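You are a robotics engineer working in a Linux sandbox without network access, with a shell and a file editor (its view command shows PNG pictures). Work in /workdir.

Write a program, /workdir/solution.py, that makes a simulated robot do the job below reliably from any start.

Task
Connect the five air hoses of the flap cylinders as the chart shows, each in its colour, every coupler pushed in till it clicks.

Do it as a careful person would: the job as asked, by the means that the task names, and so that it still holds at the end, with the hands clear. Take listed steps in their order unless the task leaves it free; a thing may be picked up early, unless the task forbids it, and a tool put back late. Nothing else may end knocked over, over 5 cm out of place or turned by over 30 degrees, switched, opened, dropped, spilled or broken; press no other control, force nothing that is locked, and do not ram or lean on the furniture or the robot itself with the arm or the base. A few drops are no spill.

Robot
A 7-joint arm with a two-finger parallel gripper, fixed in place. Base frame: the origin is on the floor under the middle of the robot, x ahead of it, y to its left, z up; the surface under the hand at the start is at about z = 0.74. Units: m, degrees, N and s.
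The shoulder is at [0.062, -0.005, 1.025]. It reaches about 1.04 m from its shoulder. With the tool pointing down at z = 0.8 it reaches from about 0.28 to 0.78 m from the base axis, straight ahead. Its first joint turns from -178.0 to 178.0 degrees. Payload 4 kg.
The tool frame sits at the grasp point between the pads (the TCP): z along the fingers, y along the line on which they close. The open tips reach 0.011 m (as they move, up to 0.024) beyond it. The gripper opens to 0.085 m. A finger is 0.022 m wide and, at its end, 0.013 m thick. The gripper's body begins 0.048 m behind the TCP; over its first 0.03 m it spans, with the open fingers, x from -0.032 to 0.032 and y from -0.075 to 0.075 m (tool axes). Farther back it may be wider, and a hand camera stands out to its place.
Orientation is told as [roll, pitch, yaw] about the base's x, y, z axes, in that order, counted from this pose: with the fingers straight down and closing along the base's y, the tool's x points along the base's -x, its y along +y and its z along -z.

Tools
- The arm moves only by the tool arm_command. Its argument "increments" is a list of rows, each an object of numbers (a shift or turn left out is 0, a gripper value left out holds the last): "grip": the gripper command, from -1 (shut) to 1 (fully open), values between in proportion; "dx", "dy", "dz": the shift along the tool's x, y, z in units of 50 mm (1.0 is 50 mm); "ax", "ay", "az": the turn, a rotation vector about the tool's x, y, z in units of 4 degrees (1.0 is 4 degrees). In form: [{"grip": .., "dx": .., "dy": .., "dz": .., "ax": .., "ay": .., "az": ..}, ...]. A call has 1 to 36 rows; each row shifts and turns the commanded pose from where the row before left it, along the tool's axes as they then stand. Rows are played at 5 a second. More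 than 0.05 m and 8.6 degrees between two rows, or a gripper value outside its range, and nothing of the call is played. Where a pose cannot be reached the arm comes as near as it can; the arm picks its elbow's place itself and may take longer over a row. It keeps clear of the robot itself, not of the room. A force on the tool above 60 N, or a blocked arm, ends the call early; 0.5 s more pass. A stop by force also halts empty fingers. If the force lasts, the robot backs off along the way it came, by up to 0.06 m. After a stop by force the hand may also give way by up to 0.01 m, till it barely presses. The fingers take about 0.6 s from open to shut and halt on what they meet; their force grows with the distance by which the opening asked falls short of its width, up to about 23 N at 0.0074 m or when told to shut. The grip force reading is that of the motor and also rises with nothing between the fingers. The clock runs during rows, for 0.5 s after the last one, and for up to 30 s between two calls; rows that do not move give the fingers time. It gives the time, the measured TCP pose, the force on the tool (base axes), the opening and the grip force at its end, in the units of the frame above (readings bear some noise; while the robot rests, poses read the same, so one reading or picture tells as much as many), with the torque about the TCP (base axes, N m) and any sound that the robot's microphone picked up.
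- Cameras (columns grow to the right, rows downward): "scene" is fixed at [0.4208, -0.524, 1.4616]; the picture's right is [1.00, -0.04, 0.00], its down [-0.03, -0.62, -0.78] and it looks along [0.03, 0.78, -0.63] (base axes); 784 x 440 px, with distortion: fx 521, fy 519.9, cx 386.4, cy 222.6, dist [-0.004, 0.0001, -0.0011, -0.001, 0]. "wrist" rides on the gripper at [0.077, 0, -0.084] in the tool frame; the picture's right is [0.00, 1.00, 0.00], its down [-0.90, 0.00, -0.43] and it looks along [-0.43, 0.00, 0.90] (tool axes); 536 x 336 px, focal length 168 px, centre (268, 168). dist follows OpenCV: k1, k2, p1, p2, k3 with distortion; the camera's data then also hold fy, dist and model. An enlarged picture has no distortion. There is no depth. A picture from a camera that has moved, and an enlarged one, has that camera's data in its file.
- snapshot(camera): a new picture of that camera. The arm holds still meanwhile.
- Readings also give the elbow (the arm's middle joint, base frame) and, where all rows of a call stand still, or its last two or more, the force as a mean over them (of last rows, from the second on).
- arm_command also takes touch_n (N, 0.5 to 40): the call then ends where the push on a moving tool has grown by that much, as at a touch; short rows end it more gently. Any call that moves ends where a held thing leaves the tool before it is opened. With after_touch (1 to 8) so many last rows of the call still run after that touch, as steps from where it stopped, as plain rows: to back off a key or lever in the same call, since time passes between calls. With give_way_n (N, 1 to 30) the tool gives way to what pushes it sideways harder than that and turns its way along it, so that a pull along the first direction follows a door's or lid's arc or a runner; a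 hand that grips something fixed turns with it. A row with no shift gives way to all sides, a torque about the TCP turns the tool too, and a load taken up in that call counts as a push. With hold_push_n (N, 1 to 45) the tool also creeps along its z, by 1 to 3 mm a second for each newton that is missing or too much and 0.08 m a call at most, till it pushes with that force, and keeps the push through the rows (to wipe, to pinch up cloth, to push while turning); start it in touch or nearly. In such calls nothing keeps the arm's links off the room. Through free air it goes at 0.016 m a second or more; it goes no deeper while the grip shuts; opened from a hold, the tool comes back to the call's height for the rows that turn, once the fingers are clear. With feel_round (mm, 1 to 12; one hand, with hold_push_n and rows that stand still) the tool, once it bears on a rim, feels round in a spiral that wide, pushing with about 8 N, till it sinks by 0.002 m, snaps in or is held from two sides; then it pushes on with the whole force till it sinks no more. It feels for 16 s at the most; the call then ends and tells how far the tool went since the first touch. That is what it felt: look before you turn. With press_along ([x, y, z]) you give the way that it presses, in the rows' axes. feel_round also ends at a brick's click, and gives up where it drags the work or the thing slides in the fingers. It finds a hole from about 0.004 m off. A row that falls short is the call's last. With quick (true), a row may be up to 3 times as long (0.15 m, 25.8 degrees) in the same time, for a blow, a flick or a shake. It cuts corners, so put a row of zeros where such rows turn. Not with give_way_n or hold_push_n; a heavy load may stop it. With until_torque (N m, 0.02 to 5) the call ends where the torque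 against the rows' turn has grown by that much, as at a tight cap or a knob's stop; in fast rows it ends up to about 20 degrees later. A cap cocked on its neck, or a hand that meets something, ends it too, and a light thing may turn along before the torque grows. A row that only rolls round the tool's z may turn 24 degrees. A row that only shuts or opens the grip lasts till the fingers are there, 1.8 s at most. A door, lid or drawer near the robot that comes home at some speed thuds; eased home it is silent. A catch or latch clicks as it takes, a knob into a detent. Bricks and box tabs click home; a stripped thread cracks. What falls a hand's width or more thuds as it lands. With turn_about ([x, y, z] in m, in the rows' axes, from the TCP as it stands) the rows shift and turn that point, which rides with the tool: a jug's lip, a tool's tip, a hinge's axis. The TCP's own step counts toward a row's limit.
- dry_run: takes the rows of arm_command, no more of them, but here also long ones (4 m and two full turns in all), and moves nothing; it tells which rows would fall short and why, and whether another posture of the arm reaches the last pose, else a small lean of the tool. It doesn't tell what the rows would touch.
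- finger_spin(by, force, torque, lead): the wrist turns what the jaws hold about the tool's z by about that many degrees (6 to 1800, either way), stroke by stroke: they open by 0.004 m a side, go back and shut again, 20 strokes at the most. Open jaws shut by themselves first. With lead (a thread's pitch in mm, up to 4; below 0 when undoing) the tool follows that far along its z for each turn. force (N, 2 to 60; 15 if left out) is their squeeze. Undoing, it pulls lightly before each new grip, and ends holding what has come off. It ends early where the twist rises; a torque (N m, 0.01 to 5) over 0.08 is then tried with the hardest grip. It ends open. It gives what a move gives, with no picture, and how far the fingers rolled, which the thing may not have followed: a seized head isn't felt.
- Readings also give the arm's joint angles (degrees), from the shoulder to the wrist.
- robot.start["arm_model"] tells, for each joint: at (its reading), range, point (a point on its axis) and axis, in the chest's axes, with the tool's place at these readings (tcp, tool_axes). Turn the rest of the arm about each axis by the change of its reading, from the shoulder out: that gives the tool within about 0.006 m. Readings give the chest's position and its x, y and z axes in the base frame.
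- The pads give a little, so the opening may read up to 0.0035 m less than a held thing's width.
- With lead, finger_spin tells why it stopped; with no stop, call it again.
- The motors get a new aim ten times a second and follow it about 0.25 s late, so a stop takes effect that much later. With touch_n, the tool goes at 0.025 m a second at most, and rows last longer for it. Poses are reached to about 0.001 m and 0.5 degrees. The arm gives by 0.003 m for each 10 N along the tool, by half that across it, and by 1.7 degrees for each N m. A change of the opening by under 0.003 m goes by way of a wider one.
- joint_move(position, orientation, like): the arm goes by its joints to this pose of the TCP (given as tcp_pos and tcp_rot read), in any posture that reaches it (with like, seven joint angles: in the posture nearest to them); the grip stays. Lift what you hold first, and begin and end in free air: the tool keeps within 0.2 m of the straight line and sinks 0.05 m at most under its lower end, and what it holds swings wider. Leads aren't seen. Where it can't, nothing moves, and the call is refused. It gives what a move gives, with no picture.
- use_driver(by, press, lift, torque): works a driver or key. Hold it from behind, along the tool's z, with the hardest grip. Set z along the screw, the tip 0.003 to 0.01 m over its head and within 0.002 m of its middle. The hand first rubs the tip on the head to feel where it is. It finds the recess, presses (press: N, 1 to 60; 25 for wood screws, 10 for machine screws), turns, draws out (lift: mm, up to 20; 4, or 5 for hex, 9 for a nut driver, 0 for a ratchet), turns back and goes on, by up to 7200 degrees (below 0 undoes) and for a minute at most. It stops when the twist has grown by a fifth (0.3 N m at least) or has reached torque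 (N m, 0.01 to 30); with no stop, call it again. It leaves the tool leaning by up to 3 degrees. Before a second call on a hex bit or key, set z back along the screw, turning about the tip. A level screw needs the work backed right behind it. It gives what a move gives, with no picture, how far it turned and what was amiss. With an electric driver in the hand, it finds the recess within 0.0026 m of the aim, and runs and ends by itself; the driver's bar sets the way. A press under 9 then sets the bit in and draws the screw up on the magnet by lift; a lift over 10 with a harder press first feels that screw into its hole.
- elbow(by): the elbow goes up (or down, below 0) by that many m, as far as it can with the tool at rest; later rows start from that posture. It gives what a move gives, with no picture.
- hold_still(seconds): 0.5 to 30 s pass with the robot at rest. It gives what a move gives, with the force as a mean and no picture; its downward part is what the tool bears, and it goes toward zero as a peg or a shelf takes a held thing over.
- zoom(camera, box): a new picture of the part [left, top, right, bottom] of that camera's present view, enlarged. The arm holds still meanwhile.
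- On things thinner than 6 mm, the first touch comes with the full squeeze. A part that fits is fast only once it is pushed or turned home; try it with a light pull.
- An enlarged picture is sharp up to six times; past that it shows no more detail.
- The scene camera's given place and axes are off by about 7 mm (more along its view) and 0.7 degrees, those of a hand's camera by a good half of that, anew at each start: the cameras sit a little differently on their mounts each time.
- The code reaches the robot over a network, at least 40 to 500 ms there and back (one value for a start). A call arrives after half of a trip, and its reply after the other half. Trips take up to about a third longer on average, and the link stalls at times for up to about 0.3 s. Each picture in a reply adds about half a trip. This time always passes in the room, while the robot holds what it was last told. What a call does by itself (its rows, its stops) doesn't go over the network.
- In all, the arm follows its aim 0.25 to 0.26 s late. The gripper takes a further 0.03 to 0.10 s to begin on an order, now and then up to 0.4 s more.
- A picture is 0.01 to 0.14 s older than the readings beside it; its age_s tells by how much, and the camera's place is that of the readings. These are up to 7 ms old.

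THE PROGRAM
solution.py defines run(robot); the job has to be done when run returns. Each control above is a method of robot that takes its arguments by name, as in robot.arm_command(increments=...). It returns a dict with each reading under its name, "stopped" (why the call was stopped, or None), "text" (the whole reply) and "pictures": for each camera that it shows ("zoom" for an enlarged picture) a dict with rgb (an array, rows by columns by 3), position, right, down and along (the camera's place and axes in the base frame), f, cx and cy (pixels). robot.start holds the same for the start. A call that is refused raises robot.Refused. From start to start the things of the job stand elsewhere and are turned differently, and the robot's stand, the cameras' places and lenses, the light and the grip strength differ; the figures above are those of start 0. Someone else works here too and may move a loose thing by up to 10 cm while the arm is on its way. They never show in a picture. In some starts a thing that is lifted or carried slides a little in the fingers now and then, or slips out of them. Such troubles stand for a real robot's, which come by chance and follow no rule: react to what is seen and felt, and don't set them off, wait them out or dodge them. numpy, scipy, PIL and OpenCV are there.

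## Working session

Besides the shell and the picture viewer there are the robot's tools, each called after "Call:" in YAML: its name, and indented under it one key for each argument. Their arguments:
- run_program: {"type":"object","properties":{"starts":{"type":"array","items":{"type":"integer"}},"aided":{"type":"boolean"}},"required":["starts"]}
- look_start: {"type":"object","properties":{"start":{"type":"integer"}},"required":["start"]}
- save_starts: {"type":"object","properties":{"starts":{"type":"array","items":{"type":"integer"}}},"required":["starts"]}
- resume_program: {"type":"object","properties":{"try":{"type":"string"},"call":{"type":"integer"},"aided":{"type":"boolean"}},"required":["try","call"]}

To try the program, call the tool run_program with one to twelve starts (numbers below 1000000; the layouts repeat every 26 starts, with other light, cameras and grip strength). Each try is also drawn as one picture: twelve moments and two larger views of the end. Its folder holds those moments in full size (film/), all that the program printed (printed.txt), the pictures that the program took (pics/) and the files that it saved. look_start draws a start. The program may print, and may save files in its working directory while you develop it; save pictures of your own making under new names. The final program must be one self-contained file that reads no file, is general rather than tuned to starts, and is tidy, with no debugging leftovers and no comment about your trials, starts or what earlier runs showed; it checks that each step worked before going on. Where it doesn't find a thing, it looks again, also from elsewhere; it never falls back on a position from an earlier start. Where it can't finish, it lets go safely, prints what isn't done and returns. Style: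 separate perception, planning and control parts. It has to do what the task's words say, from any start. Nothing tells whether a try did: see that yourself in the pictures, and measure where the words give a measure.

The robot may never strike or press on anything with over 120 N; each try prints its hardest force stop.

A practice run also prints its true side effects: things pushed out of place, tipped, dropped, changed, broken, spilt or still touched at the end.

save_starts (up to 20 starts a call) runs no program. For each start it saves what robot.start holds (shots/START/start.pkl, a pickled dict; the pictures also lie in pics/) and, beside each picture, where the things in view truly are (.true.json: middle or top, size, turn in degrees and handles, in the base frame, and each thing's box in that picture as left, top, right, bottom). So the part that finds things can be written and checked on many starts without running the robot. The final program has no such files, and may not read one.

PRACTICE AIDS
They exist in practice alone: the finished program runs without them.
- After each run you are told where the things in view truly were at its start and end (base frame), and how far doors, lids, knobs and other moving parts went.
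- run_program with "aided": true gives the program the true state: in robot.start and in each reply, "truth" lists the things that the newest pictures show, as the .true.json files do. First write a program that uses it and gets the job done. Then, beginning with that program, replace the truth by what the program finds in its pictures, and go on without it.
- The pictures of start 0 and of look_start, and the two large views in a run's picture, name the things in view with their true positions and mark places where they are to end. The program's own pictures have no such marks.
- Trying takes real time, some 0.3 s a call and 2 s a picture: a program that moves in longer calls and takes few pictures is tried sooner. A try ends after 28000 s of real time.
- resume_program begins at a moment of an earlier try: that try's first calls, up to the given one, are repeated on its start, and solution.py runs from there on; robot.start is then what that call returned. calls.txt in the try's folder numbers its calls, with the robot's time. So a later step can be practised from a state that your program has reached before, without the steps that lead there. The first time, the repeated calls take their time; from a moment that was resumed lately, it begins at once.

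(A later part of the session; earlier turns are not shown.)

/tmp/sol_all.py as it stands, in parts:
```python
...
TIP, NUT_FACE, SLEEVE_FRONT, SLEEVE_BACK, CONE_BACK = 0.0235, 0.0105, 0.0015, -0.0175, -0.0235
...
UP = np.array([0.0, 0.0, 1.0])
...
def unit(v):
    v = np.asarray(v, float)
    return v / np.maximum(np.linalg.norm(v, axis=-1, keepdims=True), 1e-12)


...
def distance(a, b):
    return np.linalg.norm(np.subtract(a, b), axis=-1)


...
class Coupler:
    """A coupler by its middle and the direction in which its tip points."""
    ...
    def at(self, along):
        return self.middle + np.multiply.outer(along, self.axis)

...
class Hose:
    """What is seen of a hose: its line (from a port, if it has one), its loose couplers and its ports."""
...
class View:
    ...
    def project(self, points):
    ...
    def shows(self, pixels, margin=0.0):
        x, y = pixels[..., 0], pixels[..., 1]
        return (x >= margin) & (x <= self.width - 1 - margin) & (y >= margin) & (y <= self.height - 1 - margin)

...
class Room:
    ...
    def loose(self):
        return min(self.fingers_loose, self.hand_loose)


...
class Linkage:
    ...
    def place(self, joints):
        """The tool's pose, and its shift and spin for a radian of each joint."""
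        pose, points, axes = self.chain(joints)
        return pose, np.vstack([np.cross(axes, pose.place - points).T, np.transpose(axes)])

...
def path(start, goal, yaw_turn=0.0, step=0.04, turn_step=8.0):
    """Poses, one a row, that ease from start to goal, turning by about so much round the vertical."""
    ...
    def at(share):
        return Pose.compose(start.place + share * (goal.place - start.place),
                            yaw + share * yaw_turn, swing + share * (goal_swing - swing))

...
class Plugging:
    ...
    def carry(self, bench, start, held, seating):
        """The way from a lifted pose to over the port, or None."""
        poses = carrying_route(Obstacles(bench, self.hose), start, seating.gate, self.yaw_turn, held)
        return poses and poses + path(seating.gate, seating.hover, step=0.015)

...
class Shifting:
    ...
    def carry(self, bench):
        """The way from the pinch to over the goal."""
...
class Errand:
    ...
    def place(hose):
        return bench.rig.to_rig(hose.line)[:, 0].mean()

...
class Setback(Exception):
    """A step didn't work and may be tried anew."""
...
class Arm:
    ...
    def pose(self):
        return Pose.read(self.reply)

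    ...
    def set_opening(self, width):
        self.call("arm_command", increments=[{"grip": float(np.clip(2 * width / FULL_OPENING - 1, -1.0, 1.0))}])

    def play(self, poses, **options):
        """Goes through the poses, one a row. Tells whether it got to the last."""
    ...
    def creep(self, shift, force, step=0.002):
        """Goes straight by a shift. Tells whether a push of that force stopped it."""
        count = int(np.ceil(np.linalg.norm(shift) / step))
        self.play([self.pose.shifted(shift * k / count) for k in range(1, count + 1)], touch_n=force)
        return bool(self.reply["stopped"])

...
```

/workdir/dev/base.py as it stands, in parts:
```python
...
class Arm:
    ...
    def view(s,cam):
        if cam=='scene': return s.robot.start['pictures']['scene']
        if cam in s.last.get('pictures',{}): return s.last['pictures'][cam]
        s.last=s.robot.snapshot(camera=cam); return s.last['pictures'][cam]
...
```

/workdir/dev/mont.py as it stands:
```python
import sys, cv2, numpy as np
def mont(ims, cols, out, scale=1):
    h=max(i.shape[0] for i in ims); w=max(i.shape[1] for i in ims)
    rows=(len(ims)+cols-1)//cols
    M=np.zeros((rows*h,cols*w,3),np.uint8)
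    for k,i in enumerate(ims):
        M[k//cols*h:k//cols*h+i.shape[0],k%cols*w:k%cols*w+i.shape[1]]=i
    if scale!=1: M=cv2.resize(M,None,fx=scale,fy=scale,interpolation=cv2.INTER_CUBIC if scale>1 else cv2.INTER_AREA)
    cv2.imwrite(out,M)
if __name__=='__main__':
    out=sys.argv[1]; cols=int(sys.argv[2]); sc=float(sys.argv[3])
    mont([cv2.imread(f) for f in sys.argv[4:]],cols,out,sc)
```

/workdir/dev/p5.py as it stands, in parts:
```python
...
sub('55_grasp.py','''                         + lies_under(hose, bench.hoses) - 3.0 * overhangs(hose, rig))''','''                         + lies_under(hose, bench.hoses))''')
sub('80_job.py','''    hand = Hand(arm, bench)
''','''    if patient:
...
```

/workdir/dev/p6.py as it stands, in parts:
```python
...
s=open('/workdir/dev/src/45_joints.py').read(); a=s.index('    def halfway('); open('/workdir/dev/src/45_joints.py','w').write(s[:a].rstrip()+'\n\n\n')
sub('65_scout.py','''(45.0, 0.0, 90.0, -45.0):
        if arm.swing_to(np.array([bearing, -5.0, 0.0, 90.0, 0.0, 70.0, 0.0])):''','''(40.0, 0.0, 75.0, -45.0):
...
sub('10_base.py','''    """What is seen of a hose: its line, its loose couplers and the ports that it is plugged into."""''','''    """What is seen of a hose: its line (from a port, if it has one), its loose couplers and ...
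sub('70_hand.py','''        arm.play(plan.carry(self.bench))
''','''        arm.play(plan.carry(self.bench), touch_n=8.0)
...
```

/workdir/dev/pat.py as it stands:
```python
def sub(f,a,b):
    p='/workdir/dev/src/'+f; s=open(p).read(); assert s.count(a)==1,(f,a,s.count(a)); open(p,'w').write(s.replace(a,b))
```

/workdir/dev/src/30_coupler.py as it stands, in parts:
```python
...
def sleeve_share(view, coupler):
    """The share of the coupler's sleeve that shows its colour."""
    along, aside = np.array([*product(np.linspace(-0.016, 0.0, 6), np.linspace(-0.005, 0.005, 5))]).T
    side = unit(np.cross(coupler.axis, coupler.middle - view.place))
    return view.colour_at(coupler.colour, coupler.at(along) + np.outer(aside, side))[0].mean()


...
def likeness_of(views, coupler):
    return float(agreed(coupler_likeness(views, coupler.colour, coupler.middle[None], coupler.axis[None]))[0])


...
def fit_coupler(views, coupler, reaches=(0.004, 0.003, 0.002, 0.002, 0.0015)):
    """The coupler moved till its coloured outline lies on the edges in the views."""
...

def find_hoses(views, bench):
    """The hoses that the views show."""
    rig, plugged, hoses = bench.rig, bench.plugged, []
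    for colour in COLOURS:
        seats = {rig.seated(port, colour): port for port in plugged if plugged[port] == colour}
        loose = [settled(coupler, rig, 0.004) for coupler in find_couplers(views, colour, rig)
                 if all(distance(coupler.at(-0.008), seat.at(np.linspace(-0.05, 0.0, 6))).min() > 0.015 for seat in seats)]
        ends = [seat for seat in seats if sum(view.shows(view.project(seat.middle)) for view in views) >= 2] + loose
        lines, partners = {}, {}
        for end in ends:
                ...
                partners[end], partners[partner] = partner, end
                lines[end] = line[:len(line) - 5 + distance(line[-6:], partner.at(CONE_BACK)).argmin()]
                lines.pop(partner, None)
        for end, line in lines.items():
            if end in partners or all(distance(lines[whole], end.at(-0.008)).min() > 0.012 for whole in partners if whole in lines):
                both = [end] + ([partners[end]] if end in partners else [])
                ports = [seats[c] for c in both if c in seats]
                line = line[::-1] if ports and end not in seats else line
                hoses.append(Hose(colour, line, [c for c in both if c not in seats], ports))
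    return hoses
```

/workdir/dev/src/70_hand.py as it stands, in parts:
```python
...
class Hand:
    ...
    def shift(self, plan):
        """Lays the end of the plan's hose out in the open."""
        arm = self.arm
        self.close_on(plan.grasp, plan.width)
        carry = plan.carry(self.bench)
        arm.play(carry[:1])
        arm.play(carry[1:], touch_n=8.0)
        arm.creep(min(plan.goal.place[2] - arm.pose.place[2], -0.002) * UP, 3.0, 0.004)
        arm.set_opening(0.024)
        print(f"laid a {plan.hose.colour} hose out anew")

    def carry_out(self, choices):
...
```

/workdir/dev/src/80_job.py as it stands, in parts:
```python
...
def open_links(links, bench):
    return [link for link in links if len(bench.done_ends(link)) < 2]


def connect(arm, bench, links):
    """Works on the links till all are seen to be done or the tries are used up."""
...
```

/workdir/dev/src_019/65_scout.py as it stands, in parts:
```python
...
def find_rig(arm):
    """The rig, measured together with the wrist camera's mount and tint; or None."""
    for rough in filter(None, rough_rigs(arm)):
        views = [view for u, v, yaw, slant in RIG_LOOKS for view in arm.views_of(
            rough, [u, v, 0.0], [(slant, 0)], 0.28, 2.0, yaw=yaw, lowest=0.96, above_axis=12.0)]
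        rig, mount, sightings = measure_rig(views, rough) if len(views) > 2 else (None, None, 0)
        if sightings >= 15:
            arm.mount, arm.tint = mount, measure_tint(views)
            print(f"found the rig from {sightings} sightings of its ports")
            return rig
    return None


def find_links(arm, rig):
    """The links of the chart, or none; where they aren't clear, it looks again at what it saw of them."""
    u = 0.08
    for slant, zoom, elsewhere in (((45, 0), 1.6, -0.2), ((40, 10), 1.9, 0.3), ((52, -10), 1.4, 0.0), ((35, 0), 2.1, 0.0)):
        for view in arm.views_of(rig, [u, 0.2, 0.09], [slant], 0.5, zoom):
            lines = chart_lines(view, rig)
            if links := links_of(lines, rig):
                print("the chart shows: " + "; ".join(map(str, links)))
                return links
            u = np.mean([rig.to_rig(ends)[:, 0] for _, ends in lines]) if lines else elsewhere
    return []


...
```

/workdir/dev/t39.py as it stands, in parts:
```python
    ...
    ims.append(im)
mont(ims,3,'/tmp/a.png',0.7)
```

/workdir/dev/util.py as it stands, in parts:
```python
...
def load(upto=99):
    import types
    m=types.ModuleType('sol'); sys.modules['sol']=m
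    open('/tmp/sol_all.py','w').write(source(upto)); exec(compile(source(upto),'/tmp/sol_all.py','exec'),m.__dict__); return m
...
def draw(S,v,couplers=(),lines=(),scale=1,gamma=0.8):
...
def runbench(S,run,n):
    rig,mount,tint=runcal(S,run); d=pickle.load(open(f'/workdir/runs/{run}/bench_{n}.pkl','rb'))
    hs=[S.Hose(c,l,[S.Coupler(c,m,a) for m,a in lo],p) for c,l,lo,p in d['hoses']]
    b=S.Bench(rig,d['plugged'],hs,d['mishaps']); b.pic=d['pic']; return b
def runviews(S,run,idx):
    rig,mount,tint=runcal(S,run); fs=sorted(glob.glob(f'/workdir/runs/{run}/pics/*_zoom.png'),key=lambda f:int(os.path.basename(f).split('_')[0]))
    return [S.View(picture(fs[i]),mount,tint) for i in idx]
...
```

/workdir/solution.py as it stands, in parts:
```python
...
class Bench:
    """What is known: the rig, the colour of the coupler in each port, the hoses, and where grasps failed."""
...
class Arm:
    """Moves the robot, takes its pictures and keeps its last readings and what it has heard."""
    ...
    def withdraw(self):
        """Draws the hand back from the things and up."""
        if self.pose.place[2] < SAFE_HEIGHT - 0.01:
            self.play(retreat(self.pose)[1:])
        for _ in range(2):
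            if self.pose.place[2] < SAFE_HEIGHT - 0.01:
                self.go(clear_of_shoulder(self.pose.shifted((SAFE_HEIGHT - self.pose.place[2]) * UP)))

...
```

```bash
cd /workdir && cat dev/t47.py dev/util.py dev/tail.py dev/build.sh dev/sm.sh; ls runs | tail -30
```

```text
from util import *
S=load(); np.set_printoptions(suppress=True,linewidth=220,precision=2)
# every traced hose that lacks its far coupler: try a seed at the line's end
for d in sorted(glob.glob('/workdir/runs/0[12][189]_*')):
    run=os.path.basename(d)
    if not os.path.exists(d+'/cal.pkl') or run.startswith('011'): continue
    for f in sorted(glob.glob(d+'/bench_*.pkl'),key=lambda f:int(f.split('_')[-1][:-4])):
        n=int(f.split('_')[-1][:-4]); b=runbench(S,run,n); vs=None
        for h in b.hoses:
            if h.whole or not h.traced: continue
            vs=vs or runviews(S,run,range(b.pic-3,b.pic))
            axis=S.unit(h.line[-1]-h.line[-3]); seed=S.Coupler(h.colour,h.line[-1]-S.CONE_BACK*axis,axis)
            shown=sum(v.shows(v.project(seed.middle),8) for v in vs)
            if shown<2: continue
            c=S.fit_coupler(vs,seed,(0.006,0.004,0.003,0.002,0.002,0.0015))
            sc=S.coupler_likeness(vs,h.colour,c.middle[None],c.axis[None])[:,0]
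            ang=[min(a,180-a) for v in vs for a in [S.angle_between(c.axis,c.middle-v.place)]]
            print(run[:3],run[9:],n,h.colour,h.ports,b.rig.to_rig(c.middle),'moved %.0f/%.0f'%(1000*S.distance(c.middle,seed.middle),S.angle_between(c.axis,seed.axis)),'like',sc,'%.2f'%S.likeness_of(vs,c),'ang',np.round(ang).astype(int),'share',np.array([S.sleeve_share(v,c) for v in vs]),'spots',sum(S.distance(p,c.at(-0.008))<0.012 for p in S.thick_spots(vs,h.colour,b.rig)))
import glob,json,pickle,sys,os,cv2,numpy as np
sys.path.insert(0,'/workdir/dev')
from mont import mont
def source(upto=99):
    return ''.join(open(f).read() for f in sorted(glob.glob('/workdir/dev/src/*.py')) if int(os.path.basename(f)[:2])<=upto)
def load(upto=99):
    import types
    m=types.ModuleType('sol'); sys.modules['sol']=m
    open('/tmp/sol_all.py','w').write(source(upto)); exec(compile(source(upto),'/tmp/sol_all.py','exec'),m.__dict__); return m
def picture(png):
    d=json.load(open(png[:-4]+'.json')); d={k:(np.array(v) if isinstance(v,list) else v) for k,v in d.items()}
    d['rgb']=cv2.imread(png)[...,::-1].copy(); return d

BGR={'red':(0,0,255),'blue':(255,128,0),'yellow':(0,220,255)}
def draw(S,v,couplers=(),lines=(),scale=1,gamma=0.8):
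    im=(255*(v.rgb[...,::-1]/255.)**gamma).astype(np.uint8).copy()
    if scale!=1: im=cv2.resize(im,None,fx=scale,fy=scale,interpolation=cv2.INTER_CUBIC)
    P=lambda x:((v.project(x)+0.5)*scale-0.5)
    I=lambda p:tuple(int(round(k*16)) for k in np.clip(p,-2000,4000))
    for c in couplers:
        if v.depth(c.middle)<0.03: continue
        for p in P(S.coloured_outline(v,c)[0]): cv2.circle(im,I(p),12,(0,255,0),-1,cv2.LINE_AA,4)
        cv2.line(im,I(P(c.middle)),I(P(c.at(S.TIP))),(255,0,255),1,cv2.LINE_AA,4)
    for l in lines:
        for p,d in zip(P(l),v.depth(l)):
            if d>0.03: cv2.circle(im,I(p),16,(255,255,255),-1,cv2.LINE_AA,4)
    return im
def runcal(S,run):
    c=pickle.load(open(f'/workdir/runs/{run}/cal.pkl','rb')); return S.Rig(*c['rig']),c['mount'],S.Tint(*c['tint'])
def runbench(S,run,n):
    rig,mount,tint=runcal(S,run); d=pickle.load(open(f'/workdir/runs/{run}/bench_{n}.pkl','rb'))
    hs=[S.Hose(c,l,[S.Coupler(c,m,a) for m,a in lo],p) for c,l,lo,p in d['hoses']]
    b=S.Bench(rig,d['plugged'],hs,d['mishaps']); b.pic=d['pic']; return b
def runviews(S,run,idx):
    rig,mount,tint=runcal(S,run); fs=sorted(glob.glob(f'/workdir/runs/{run}/pics/*_zoom.png'),key=lambda f:int(os.path.basename(f).split('_')[0]))
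    return [S.View(picture(fs[i]),mount,tint) for i in idx]
def linkage(S,st): return S.Linkage(pickle.load(open(f'/workdir/shots/{st%26}/start.pkl','rb')))


# ---- development logging ----
import pickle as _pickle, time as _time, traceback as _tb, sys as _sys
_LOG = open("log.txt", "w")
_STATE = {"n": 0, "truth": [], "clock": 0.0, "pic": 0, "step": 0}
def _log(*a):
    print(f"[{_STATE['n']} {_STATE['clock']:.0f}s]", *a, file=_LOG, flush=True)
def _r(v, n=1): return np.round(np.asarray(v, float), n).tolist()
class _Proxy:
    def __init__(self, robot):
        self._robot, self.start, self.Refused = robot, robot.start, robot.Refused
    def __getattr__(self, name):
        def call(**kw):
            try:
                r = getattr(self._robot, name)(**kw)
            except self._robot.Refused as e:
                _log("REFUSED", name, e); raise
            _STATE["n"] += 1
            _STATE["clock"] = r.get("clock", _STATE["clock"])
            if r.get("truth"): _STATE["truth"] = r["truth"]
            opts = {k: v for k, v in kw.items() if k != "increments"}
            extra = [l[:200] for l in r["text"].splitlines() if l.startswith(("heard", "stopped")) or "short" in l or "out of reach" in l]
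            if name == "joint_move":
                off = np.abs(np.array(r["joint angles"]) - kw["like"]).max()
                if off > 8: extra.append(f"OFF {_r(kw['like'], 0)}")
            if "tcp_pos" in r:
                _log("   .", name, len(kw.get("increments", [])), opts if name == "arm_command" else "", _r(r["tcp_pos"], 4), _r(r["tcp_rot"], 0), "F", _r(r["force"]), "op", r["opening"], "gf", r["grasp_force"], "j", _r(r["joint angles"], 0), r["stopped"] or "", *extra)
            else:
                _STATE["pic"] += name == "zoom"
                _log("   .", name, f"#{_STATE['pic'] - 1}" if name == "zoom" else "", *extra)
            return r
        return call
def _true_couplers():
    t = _STATE["truth"]
    t = t.get("things", t) if isinstance(t, dict) else t
    return [x for x in t if x.get("name") == "hose coupler"]
def _vs_truth(c):
    cs = _true_couplers()
    if not cs: return ""
    x = min(cs, key=lambda x: distance(x["centre"], c.middle))
    return f"err {_r(1000 * (c.middle - np.array(x['centre'])))} tilt {x.get('tilt')}/{angle_between(c.axis, -UP):.0f}"
def _wrap(owner, name, after):
    g = owner if isinstance(owner, dict) else None
    inner = g[name] if g else getattr(owner, name)
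    def outer(*a, **k):
        t0 = _time.process_time()
        try:
            r = inner(*a, **k)
        except Setback as e:
            if name == "step": _log("SETBACK", e)
            raise
        try:
            text = after(r, *a, **k)
            if text is not None: _log(name, f"cpu {_time.process_time() - t0:.1f}", text)
        except Exception: _log(name, "LOGFAIL", _tb.format_exc().splitlines()[-1])
        return r
    if g: g[name] = outer
    else: setattr(owner, name, outer)
def _hoses(rig, hs):
    return "".join(f"\n      {h.colour} n={len(h.line)} {h.ports} " + " | ".join(f"{_r(rig.to_rig(c.middle), 3)} ax {_r(c.axis @ rig.axes, 2)} {_vs_truth(c)}" for c in h.loose) for h in hs)
def _plan(rig, p):
    head = f"{p.link.colour}->{p.seating.port} hd {wrapped(p.seating.heading - rig.yaw - 90):.0f}" if isinstance(p, Plugging) else f"SHIFT {p.hose.colour} w {p.width} to {_r(rig.to_rig(p.goal.place), 2)}"
    return (f"{head} from {_r(rig.to_rig(p.grasp.coupler.middle), 3)} lean {p.grasp.lean:.0f} op {p.grasp.opening} "
            f"tilt {angle_between(p.grasp.pose.axes[:, 2], -UP):.0f} wind {p.winding:.0f} turn {p.yaw_turn:.0f} cost {p.cost:.1f} (g {p.grasp.cost:.1f})")
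def _held(h): return "None" if h is None else f"{_r(h.middle * 1000, 2)} yaw/pivot {_r(np.degrees(np.arcsin(h.axis[1:])), 1)}"
def _cal(rig, arm):
    _pickle.dump({"rig": (rig.origin, rig.yaw, rig.offsets), "mount": arm.mount, "tint": astuple(arm.tint)}, open("cal.pkl", "wb"))
    return f"{_r(rig.origin, 4)} {rig.yaw:.2f} mount {_r(arm.mount[:3] * 1000)} {_r(arm.mount[3:], 2)}"
def _survey(r, arm, bench, *a):
    _pickle.dump({"plugged": dict(bench.plugged), "mishaps": list(bench.mishaps), "pic": _STATE["pic"],
                  "hoses": [(h.colour, h.line, [(c.middle, c.axis) for c in h.loose], h.ports) for h in bench.hoses]}, open(f"bench_{_STATE['n']}.pkl", "wb"))
    return _hoses(bench.rig, r)
_G = globals()
_wrap(_G, "find_rig", lambda r, arm: _cal(r, arm))
_wrap(_G, "survey", _survey)
_wrap(_G, "step", lambda r, *a, **k: None)
_wrap(_G, "unseated", lambda r, views, bench, suspect: f"{r} " + " ".join(f"{1000 * (fit_coupler(views, bench.rig.seated(p, c)).middle - bench.rig.seated(p, c).middle)[2]:.1f}" for p, c in bench.plugged.items() if sum(v.shows(v.project(bench.rig.port(p)), 25) for v in views) > 1))
_wrap(_G, "errands", lambda r, plans, bench, *a: f"{len(plans)} plans, errands {[round(float(e.cost), 1) for e in r]}")
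_wrap(_G, "fit_held", lambda r, *a: "UNCLEAR" if r is None else None)
_wrap(Hand, "begin", lambda r, hand, ch: r and _plan(hand.bench.rig, r) + f" #{[e.plan is r for e in ch].index(True)}")
_wrap(Hand, "sight", lambda r, hand, g: f"moved {_r(1000 * (r.middle - g.coupler.middle))} {angle_between(r.axis, g.coupler.axis):.0f} deg {_vs_truth(r)}")
_wrap(Hand, "see_held", lambda r, hand, *a: _held(r) + " " + ("" if r is None else _vs_truth(r.in_base(hand.arm.pose))))
_wrap(Hand, "push", lambda r, *a: r)
_wrap(Hand, "insert", lambda r, *a: r)
_run = run
def run(robot):
    try:
        _run(_Proxy(robot))
    except Exception:
        open("crash.txt", "w").write(_tb.format_exc()); print('CRASH', _tb.format_exc().splitlines()[-1]); _log("CRASH")
#!/bin/bash
cd /workdir
if [ "$1" = clean ]; then cat dev/src/*.py > solution.py; else cat dev/src/*.py dev/tail.py > solution.py; fi
python3 -m py_compile solution.py && wc -l solution.py
#!/bin/bash
# step summary: plans, setbacks and oddities only
grep -a '^\[' /workdir/runs/$1/log.txt | grep -av 'REFUSED joint\|\. joint_move' | grep -a 'begin\|SETBACK\|REFUSED\|CRASH\|UNCLEAR\|False\|None\|short\|pop\|thud\|LOGFAIL\|errands' | sed -E 's/ cpu [0-9.]+//; s/\.0([],])/\1/g; s/ +/ /g; s/plans, errands//' | awk '/errands/ {sub(/.*errands /,""); e=e " {" $0 "}"; next} {print $0 e; e=""}' | cut -c1-${2:-190}
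018_start2
018_start20
018_start3
018_start5
018_start6
018_start7
019_start1
019_start13
019_start15
019_start17
019_start18
019_start19
019_start22
019_start23
019_start24
019_start25
019_start4
019_start9
020_start1
020_start17
021_start1
021_start13
021_start16
021_start18
021_start21
021_start23
021_start24
021_start25
021_start5
021_start7
```

```bash
cd /workdir/dev && cat pat.py && python3 - <<'EOF'
from pat import sub
f='/workdir/dev/src/30_coupler.py'
sub(f,'''def find_hoses(views, bench):
''','''def coupler_at_end(views, colour, line):
    """The coupler in which a hose's line ends, or None. One that is seen end on shows only this way."""
    axis = unit(line[-1] - line[-3])
    guess = Coupler(colour, line[-1] - CONE_BACK * axis, axis)
    views = [view for view in views if view.shows(view.project(guess.middle), 8)]
    if len(views) < 2:
        return None
    coupler = fit_coupler(views, guess, (0.006, 0.004, 0.003, 0.002, 0.002, 0.0015))
    shares = sorted(sleeve_share(view, coupler) for view in views)
    return coupler if shares[-2] > 0.85 and likeness_of(views, coupler) > 0.38 else None


def find_hoses(views, bench):
''')
sub(f,'''                hoses.append(Hose(colour, line, [c for c in both if c not in seats], ports))
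''','''                hose = Hose(colour, line, [c for c in both if c not in seats], ports)
                if hose.traced and not hose.whole and (last := coupler_at_end(views, colour, line)):
                    if all(distance(last.at(-0.008), other.at(-0.008)) > 0.015 for other in [*seats, *loose]):
                        hose.loose.append(last)
                hoses.append(hose)
''')
EOF
cat > t48.py <<'EOF'
from util import *
from multiprocessing import Pool
S=load(); np.set_printoptions(suppress=True,linewidth=220,precision=2)
def work(d):
    run=os.path.basename(d); out=[]
    if not os.path.exists(d+'/cal.pkl'): return out
    for f in sorted(glob.glob(d+'/bench_*.pkl'),key=lambda f:int(f.split('_')[-1][:-4])):
        n=int(f.split('_')[-1][:-4]); b=runbench(S,run,n); vs=None
        for h in b.hoses:
            if h.whole or not h.traced: continue
            vs=vs or runviews(S,run,range(b.pic-3,b.pic))
            c=S.coupler_at_end(vs,h.colour,h.line)
            out.append((run,n,h.colour,h.ports,c is not None, None if c is None else (c.middle,c.axis)))
    return out
if __name__=='__main__':
    ds=sorted(glob.glob('/workdir/runs/018_*')+glob.glob('/workdir/runs/019_*')+glob.glob('/workdir/runs/021_*'))
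    with Pool(os.cpu_count()) as p: res=sum(p.map(work,ds),[])
    pickle.dump(res,open('/tmp/t48.pkl','wb'))
    print(len(res),sum(r[4] for r in res))
EOF
nproc; time python3 t48.py
```

```text
def sub(f,a,b):
    p='/workdir/dev/src/'+f; s=open(p).read(); assert s.count(a)==1,(f,a,s.count(a)); open(p,'w').write(s.replace(a,b))
2Traceback (most recent call last):
  File "<stdin>", line 3, in <module>
  File "/workdir/dev/pat.py", line 2, in sub
    p='/workdir/dev/src/'+f; s=open(p).read(); assert s.count(a)==1,(f,a,s.count(a)); open(p,'w').write(s.replace(a,b))
                               ~~~~^^^
FileNotFoundError: [Errno 2] No such file or directory: '/workdir/dev/src//workdir/dev/src/30_coupler.py'
multiprocessing.pool.RemoteTraceback: 
"""
Traceback (most recent call last):
  File "/workdir/dev/t48.py", line 12, in work
    c=S.coupler_at_end(vs,h.colour,h.line)
      ^^^^^^^^^^^^^^^^
AttributeError: module 'sol' has no attribute 'coupler_at_end'
"""

The above exception was the direct cause of the following exception:

Traceback (most recent call last):
  File "/workdir/dev/t48.py", line 17, in <module>
    with Pool(os.cpu_count()) as p: res=sum(p.map(work,ds),[])
                                            ~~~~~^^^^^^^^^
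AttributeError: module 'sol' has no attribute 'coupler_at_end'

real	0m1.488s
user	0m1.700s
sys	0m0.200s
```

```bash
cd /workdir/dev && python3 - <<'EOF'
from pat import sub
f='30_coupler.py'
sub(f,'''def find_hoses(views, bench):
''','''def coupler_at_end(views, colour, line):
    """The coupler in which a hose's line ends, or None. One that is seen end on shows only this way."""
    axis = unit(line[-1] - line[-3])
    guess = Coupler(colour, line[-1] - CONE_BACK * axis, axis)
    views = [view for view in views if view.shows(view.project(guess.middle), 8)]
    if len(views) < 2:
        return None
    coupler = fit_coupler(views, guess, (0.006, 0.004, 0.003, 0.002, 0.002, 0.0015))
    shares = sorted(sleeve_share(view, coupler) for view in views)
    return coupler if shares[-2] > 0.85 and likeness_of(views, coupler) > 0.38 else None


def find_hoses(views, bench):
''')
sub(f,'''                hoses.append(Hose(colour, line, [c for c in both if c not in seats], ports))
''','''                hose = Hose(colour, line, [c for c in both if c not in seats], ports)
                if hose.traced and not hose.whole and (last := coupler_at_end(views, colour, line)):
                    if all(distance(last.at(-0.008), other.at(-0.008)) > 0.015 for other in [*seats, *loose]):
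                        hose.loose.append(last)
                hoses.append(hose)
''')
EOF
time python3 t48.py
cat > t49.py <<'EOF'
from util import *
S=load(); np.set_printoptions(suppress=True,linewidth=220,precision=2)
res=[r for r in pickle.load(open('/tmp/t48.pkl','rb')) if r[4]]
tiles=[]
for run,n,col,ports,_,(m,a) in res[::max(1,len(res)//16)][:16]:
    b=runbench(S,run,n); vs=runviews(S,run,range(b.pic-3,b.pic)); c=S.Coupler(col,m,a)
    row=[]
    for v in vs:
        im=draw(S,v,[c],scale=2); p=(v.project(c.middle)*2).round().astype(int)
        im=cv2.copyMakeBorder(im,200,200,200,200,cv2.BORDER_CONSTANT); p=np.clip(p+200,60,[im.shape[1]-60,im.shape[0]-60])
        row.append(im[p[1]-60:p[1]+60,p[0]-60:p[0]+60])
    t=np.hstack(row); cv2.putText(t,f'{run} {n}',(2,12),0,0.45,(255,255,255),1); tiles.append(t)
while len(tiles)%4: tiles.append(tiles[0]*0)
cv2.imwrite('/tmp/a.png',np.vstack([np.hstack(tiles[i:i+4]) for i in range(0,len(tiles),4)]))
EOF
python3 t49.py
```

```text
285 91
real	0m19.207s
user	0m28.964s
sys	0m1.219s
```

View /tmp/a.png

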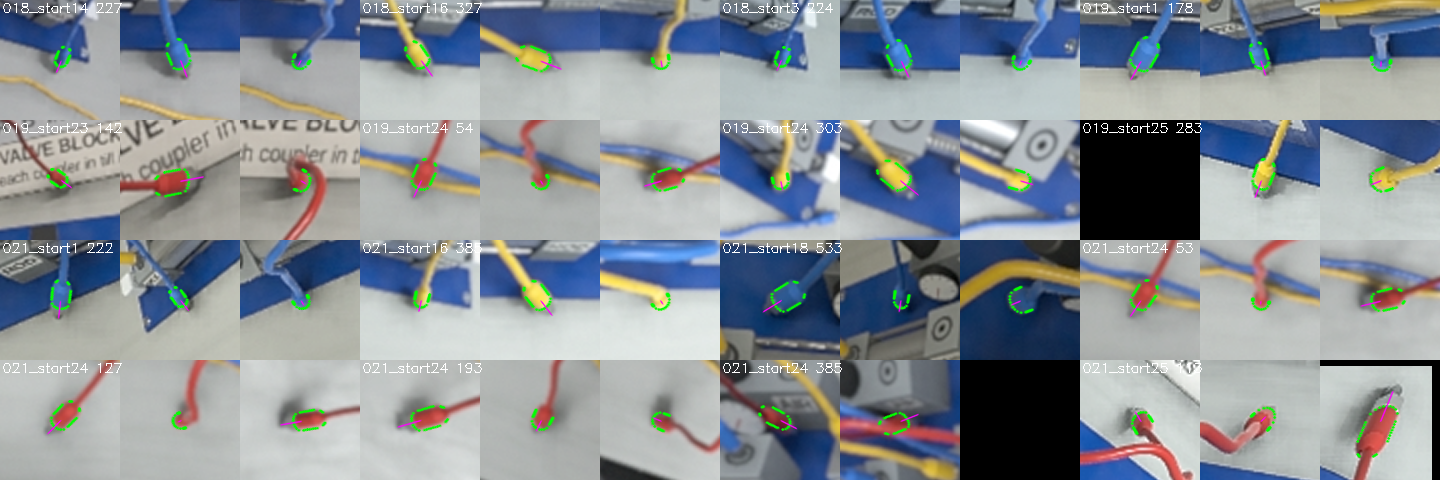

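```bash
cd /workdir/dev && python3 - <<'EOF'
from pat import sub
sub('70_hand.py','''        arm.play(carry[1:], touch_n=8.0)
        arm.creep(min(plan.goal.place[2] - arm.pose.place[2], -0.002) * UP, 3.0, 0.004)
        arm.set_opening(0.024)
        print(f"laid a {plan.hose.colour} hose out anew")
''','''        arrived = arm.play(carry[1:], touch_n=8.0)
        arm.creep(min(plan.goal.place[2] - arm.pose.place[2], -0.002) * UP, 3.0, 0.004)
        arm.set_opening(0.024)
        if not arrived:
            raise Setback(f"the {plan.hose.colour} hose didn't come all the way")
        print(f"laid a {plan.hose.colour} hose out anew")
''')
EOF
grep -ah "REFUSED" ../runs/0{18,19,21}_*/log.txt | sed -E 's/^\[[^]]*\] //; s/[0-9.-]+/N/g' | cut -c1-160 | sort | uniq -c | sort -rn | head; grep -ah "SETBACK" ../runs/0{18,19}_*/log.txt | sed -E 's/^\[[^]]*\] //' | sort | uniq -c | sort -rn | head; for d in ../runs/0{18,19}_*; do echo -n "$(basename $d) $(tail -1 $d/log.txt | cut -c1-16) | "; done; ls ../runs/019_start1
```

```text
    364 REFUSED joint_move it found no way there; nothing moved
      5 SETBACK no way to take the red hose from IN to AIR
      1 SETBACK there is no room for the fingers
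      1 SETBACK the coupler didn't go into AIR
018_start10 [316 825s] unsea | 018_start11 [325 832s] unsea | 018_start14 [326 739s] unsea | 018_start16 [379 1047s] unse | 018_start17 [507 1213s] unse | 018_start19 [338 758s] unsea | 018_start2 [349 825s] unsea | 018_start20 [337 758s] unsea | 018_start3 [322 758s] unsea | 018_start5 [352 776s] unsea | 018_start6 [337 798s] unsea | 018_start7 [340 764s] unsea | 019_start1 [351 832s] unsea | 019_start13 [318 782s] unsea | 019_start15 [340 859s] unsea | 019_start17 [317 746s] unsea | 019_start18 [413 1158s] unse | 019_start19 [327 759s] unsea | 019_start22 [301 718s] unsea | 019_start23 [447 1136s] unse | 019_start24 [423 1041s] unse | 019_start25 [384 1005s] unse | 019_start4 [332 807s] unsea | 019_start9 [318 850s] unsea | bench_123.pkl
bench_149.pkl
bench_178.pkl
bench_184.pkl
bench_20.pkl
bench_203.pkl
bench_232.pkl
bench_262.pkl
bench_289.pkl
bench_317.pkl
bench_40.pkl
bench_68.pkl
bench_96.pkl
cal.pkl
calls.txt
film
film.png
log.txt
pics
printed.txt
solution.py
```

```bash
cd /workdir/dev && python3 - <<'EOF'
from pat import sub
sub('80_job.py','''def run(robot):
    arm = Arm(robot)
    arm.withdraw()
    rig = find_rig(arm)
    links = find_links(arm, rig) if rig else []
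    if not links:
        print(f"not done: no hose is connected, as the {'chart' if rig else 'rig'} wasn't made out")
        return
    bench = Bench(rig)
    connect(arm, bench, links)
    left = open_links(links, bench)
    print("not done: " + "; ".join(map(str, left)) if left else "done: all five hoses are connected")''','''def run(robot):
    arm = Arm(robot)
    try:
        arm.withdraw()
        bench = Bench(find_rig(arm))
        links = find_links(arm, bench.rig)
    except (Setback, robot.Refused) as setback:
        print(f"not done: no hose is connected ({setback})")
        return
    try:
        connect(arm, bench, links)
    except robot.Refused as refusal:
        print(f"the last check of the couplers was cut short ({refusal})")
    left = open_links(links, bench)
    print("not done: " + "; ".join(map(str, left)) if left else "done: all five hoses are connected")
''')
sub('65_scout.py','''    """The rig, measured together with the wrist camera's mount and tint; or None."""''','''    """The rig, measured together with the wrist camera's mount and tint."""''')
sub('65_scout.py','''            return rig
    return None
''','''            return rig
    raise Setback("the rig wasn't made out")
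''')
sub('65_scout.py','''    """The links of the chart, or none; where they aren't clear, it looks again at what it saw of them."""''','''    """The links of the chart; where they aren't clear, it looks again at what it saw of them."""''')
sub('65_scout.py','''    return []
''','''    raise Setback("the chart wasn't made out")
''')
EOF
./build.sh; python3 -m pyflakes ../solution.py 2>&1 | head; awk 'length>120' src/*.py | wc -l
```

```text
2170 solution.py
python3.13: No module named pyflakes
14
```

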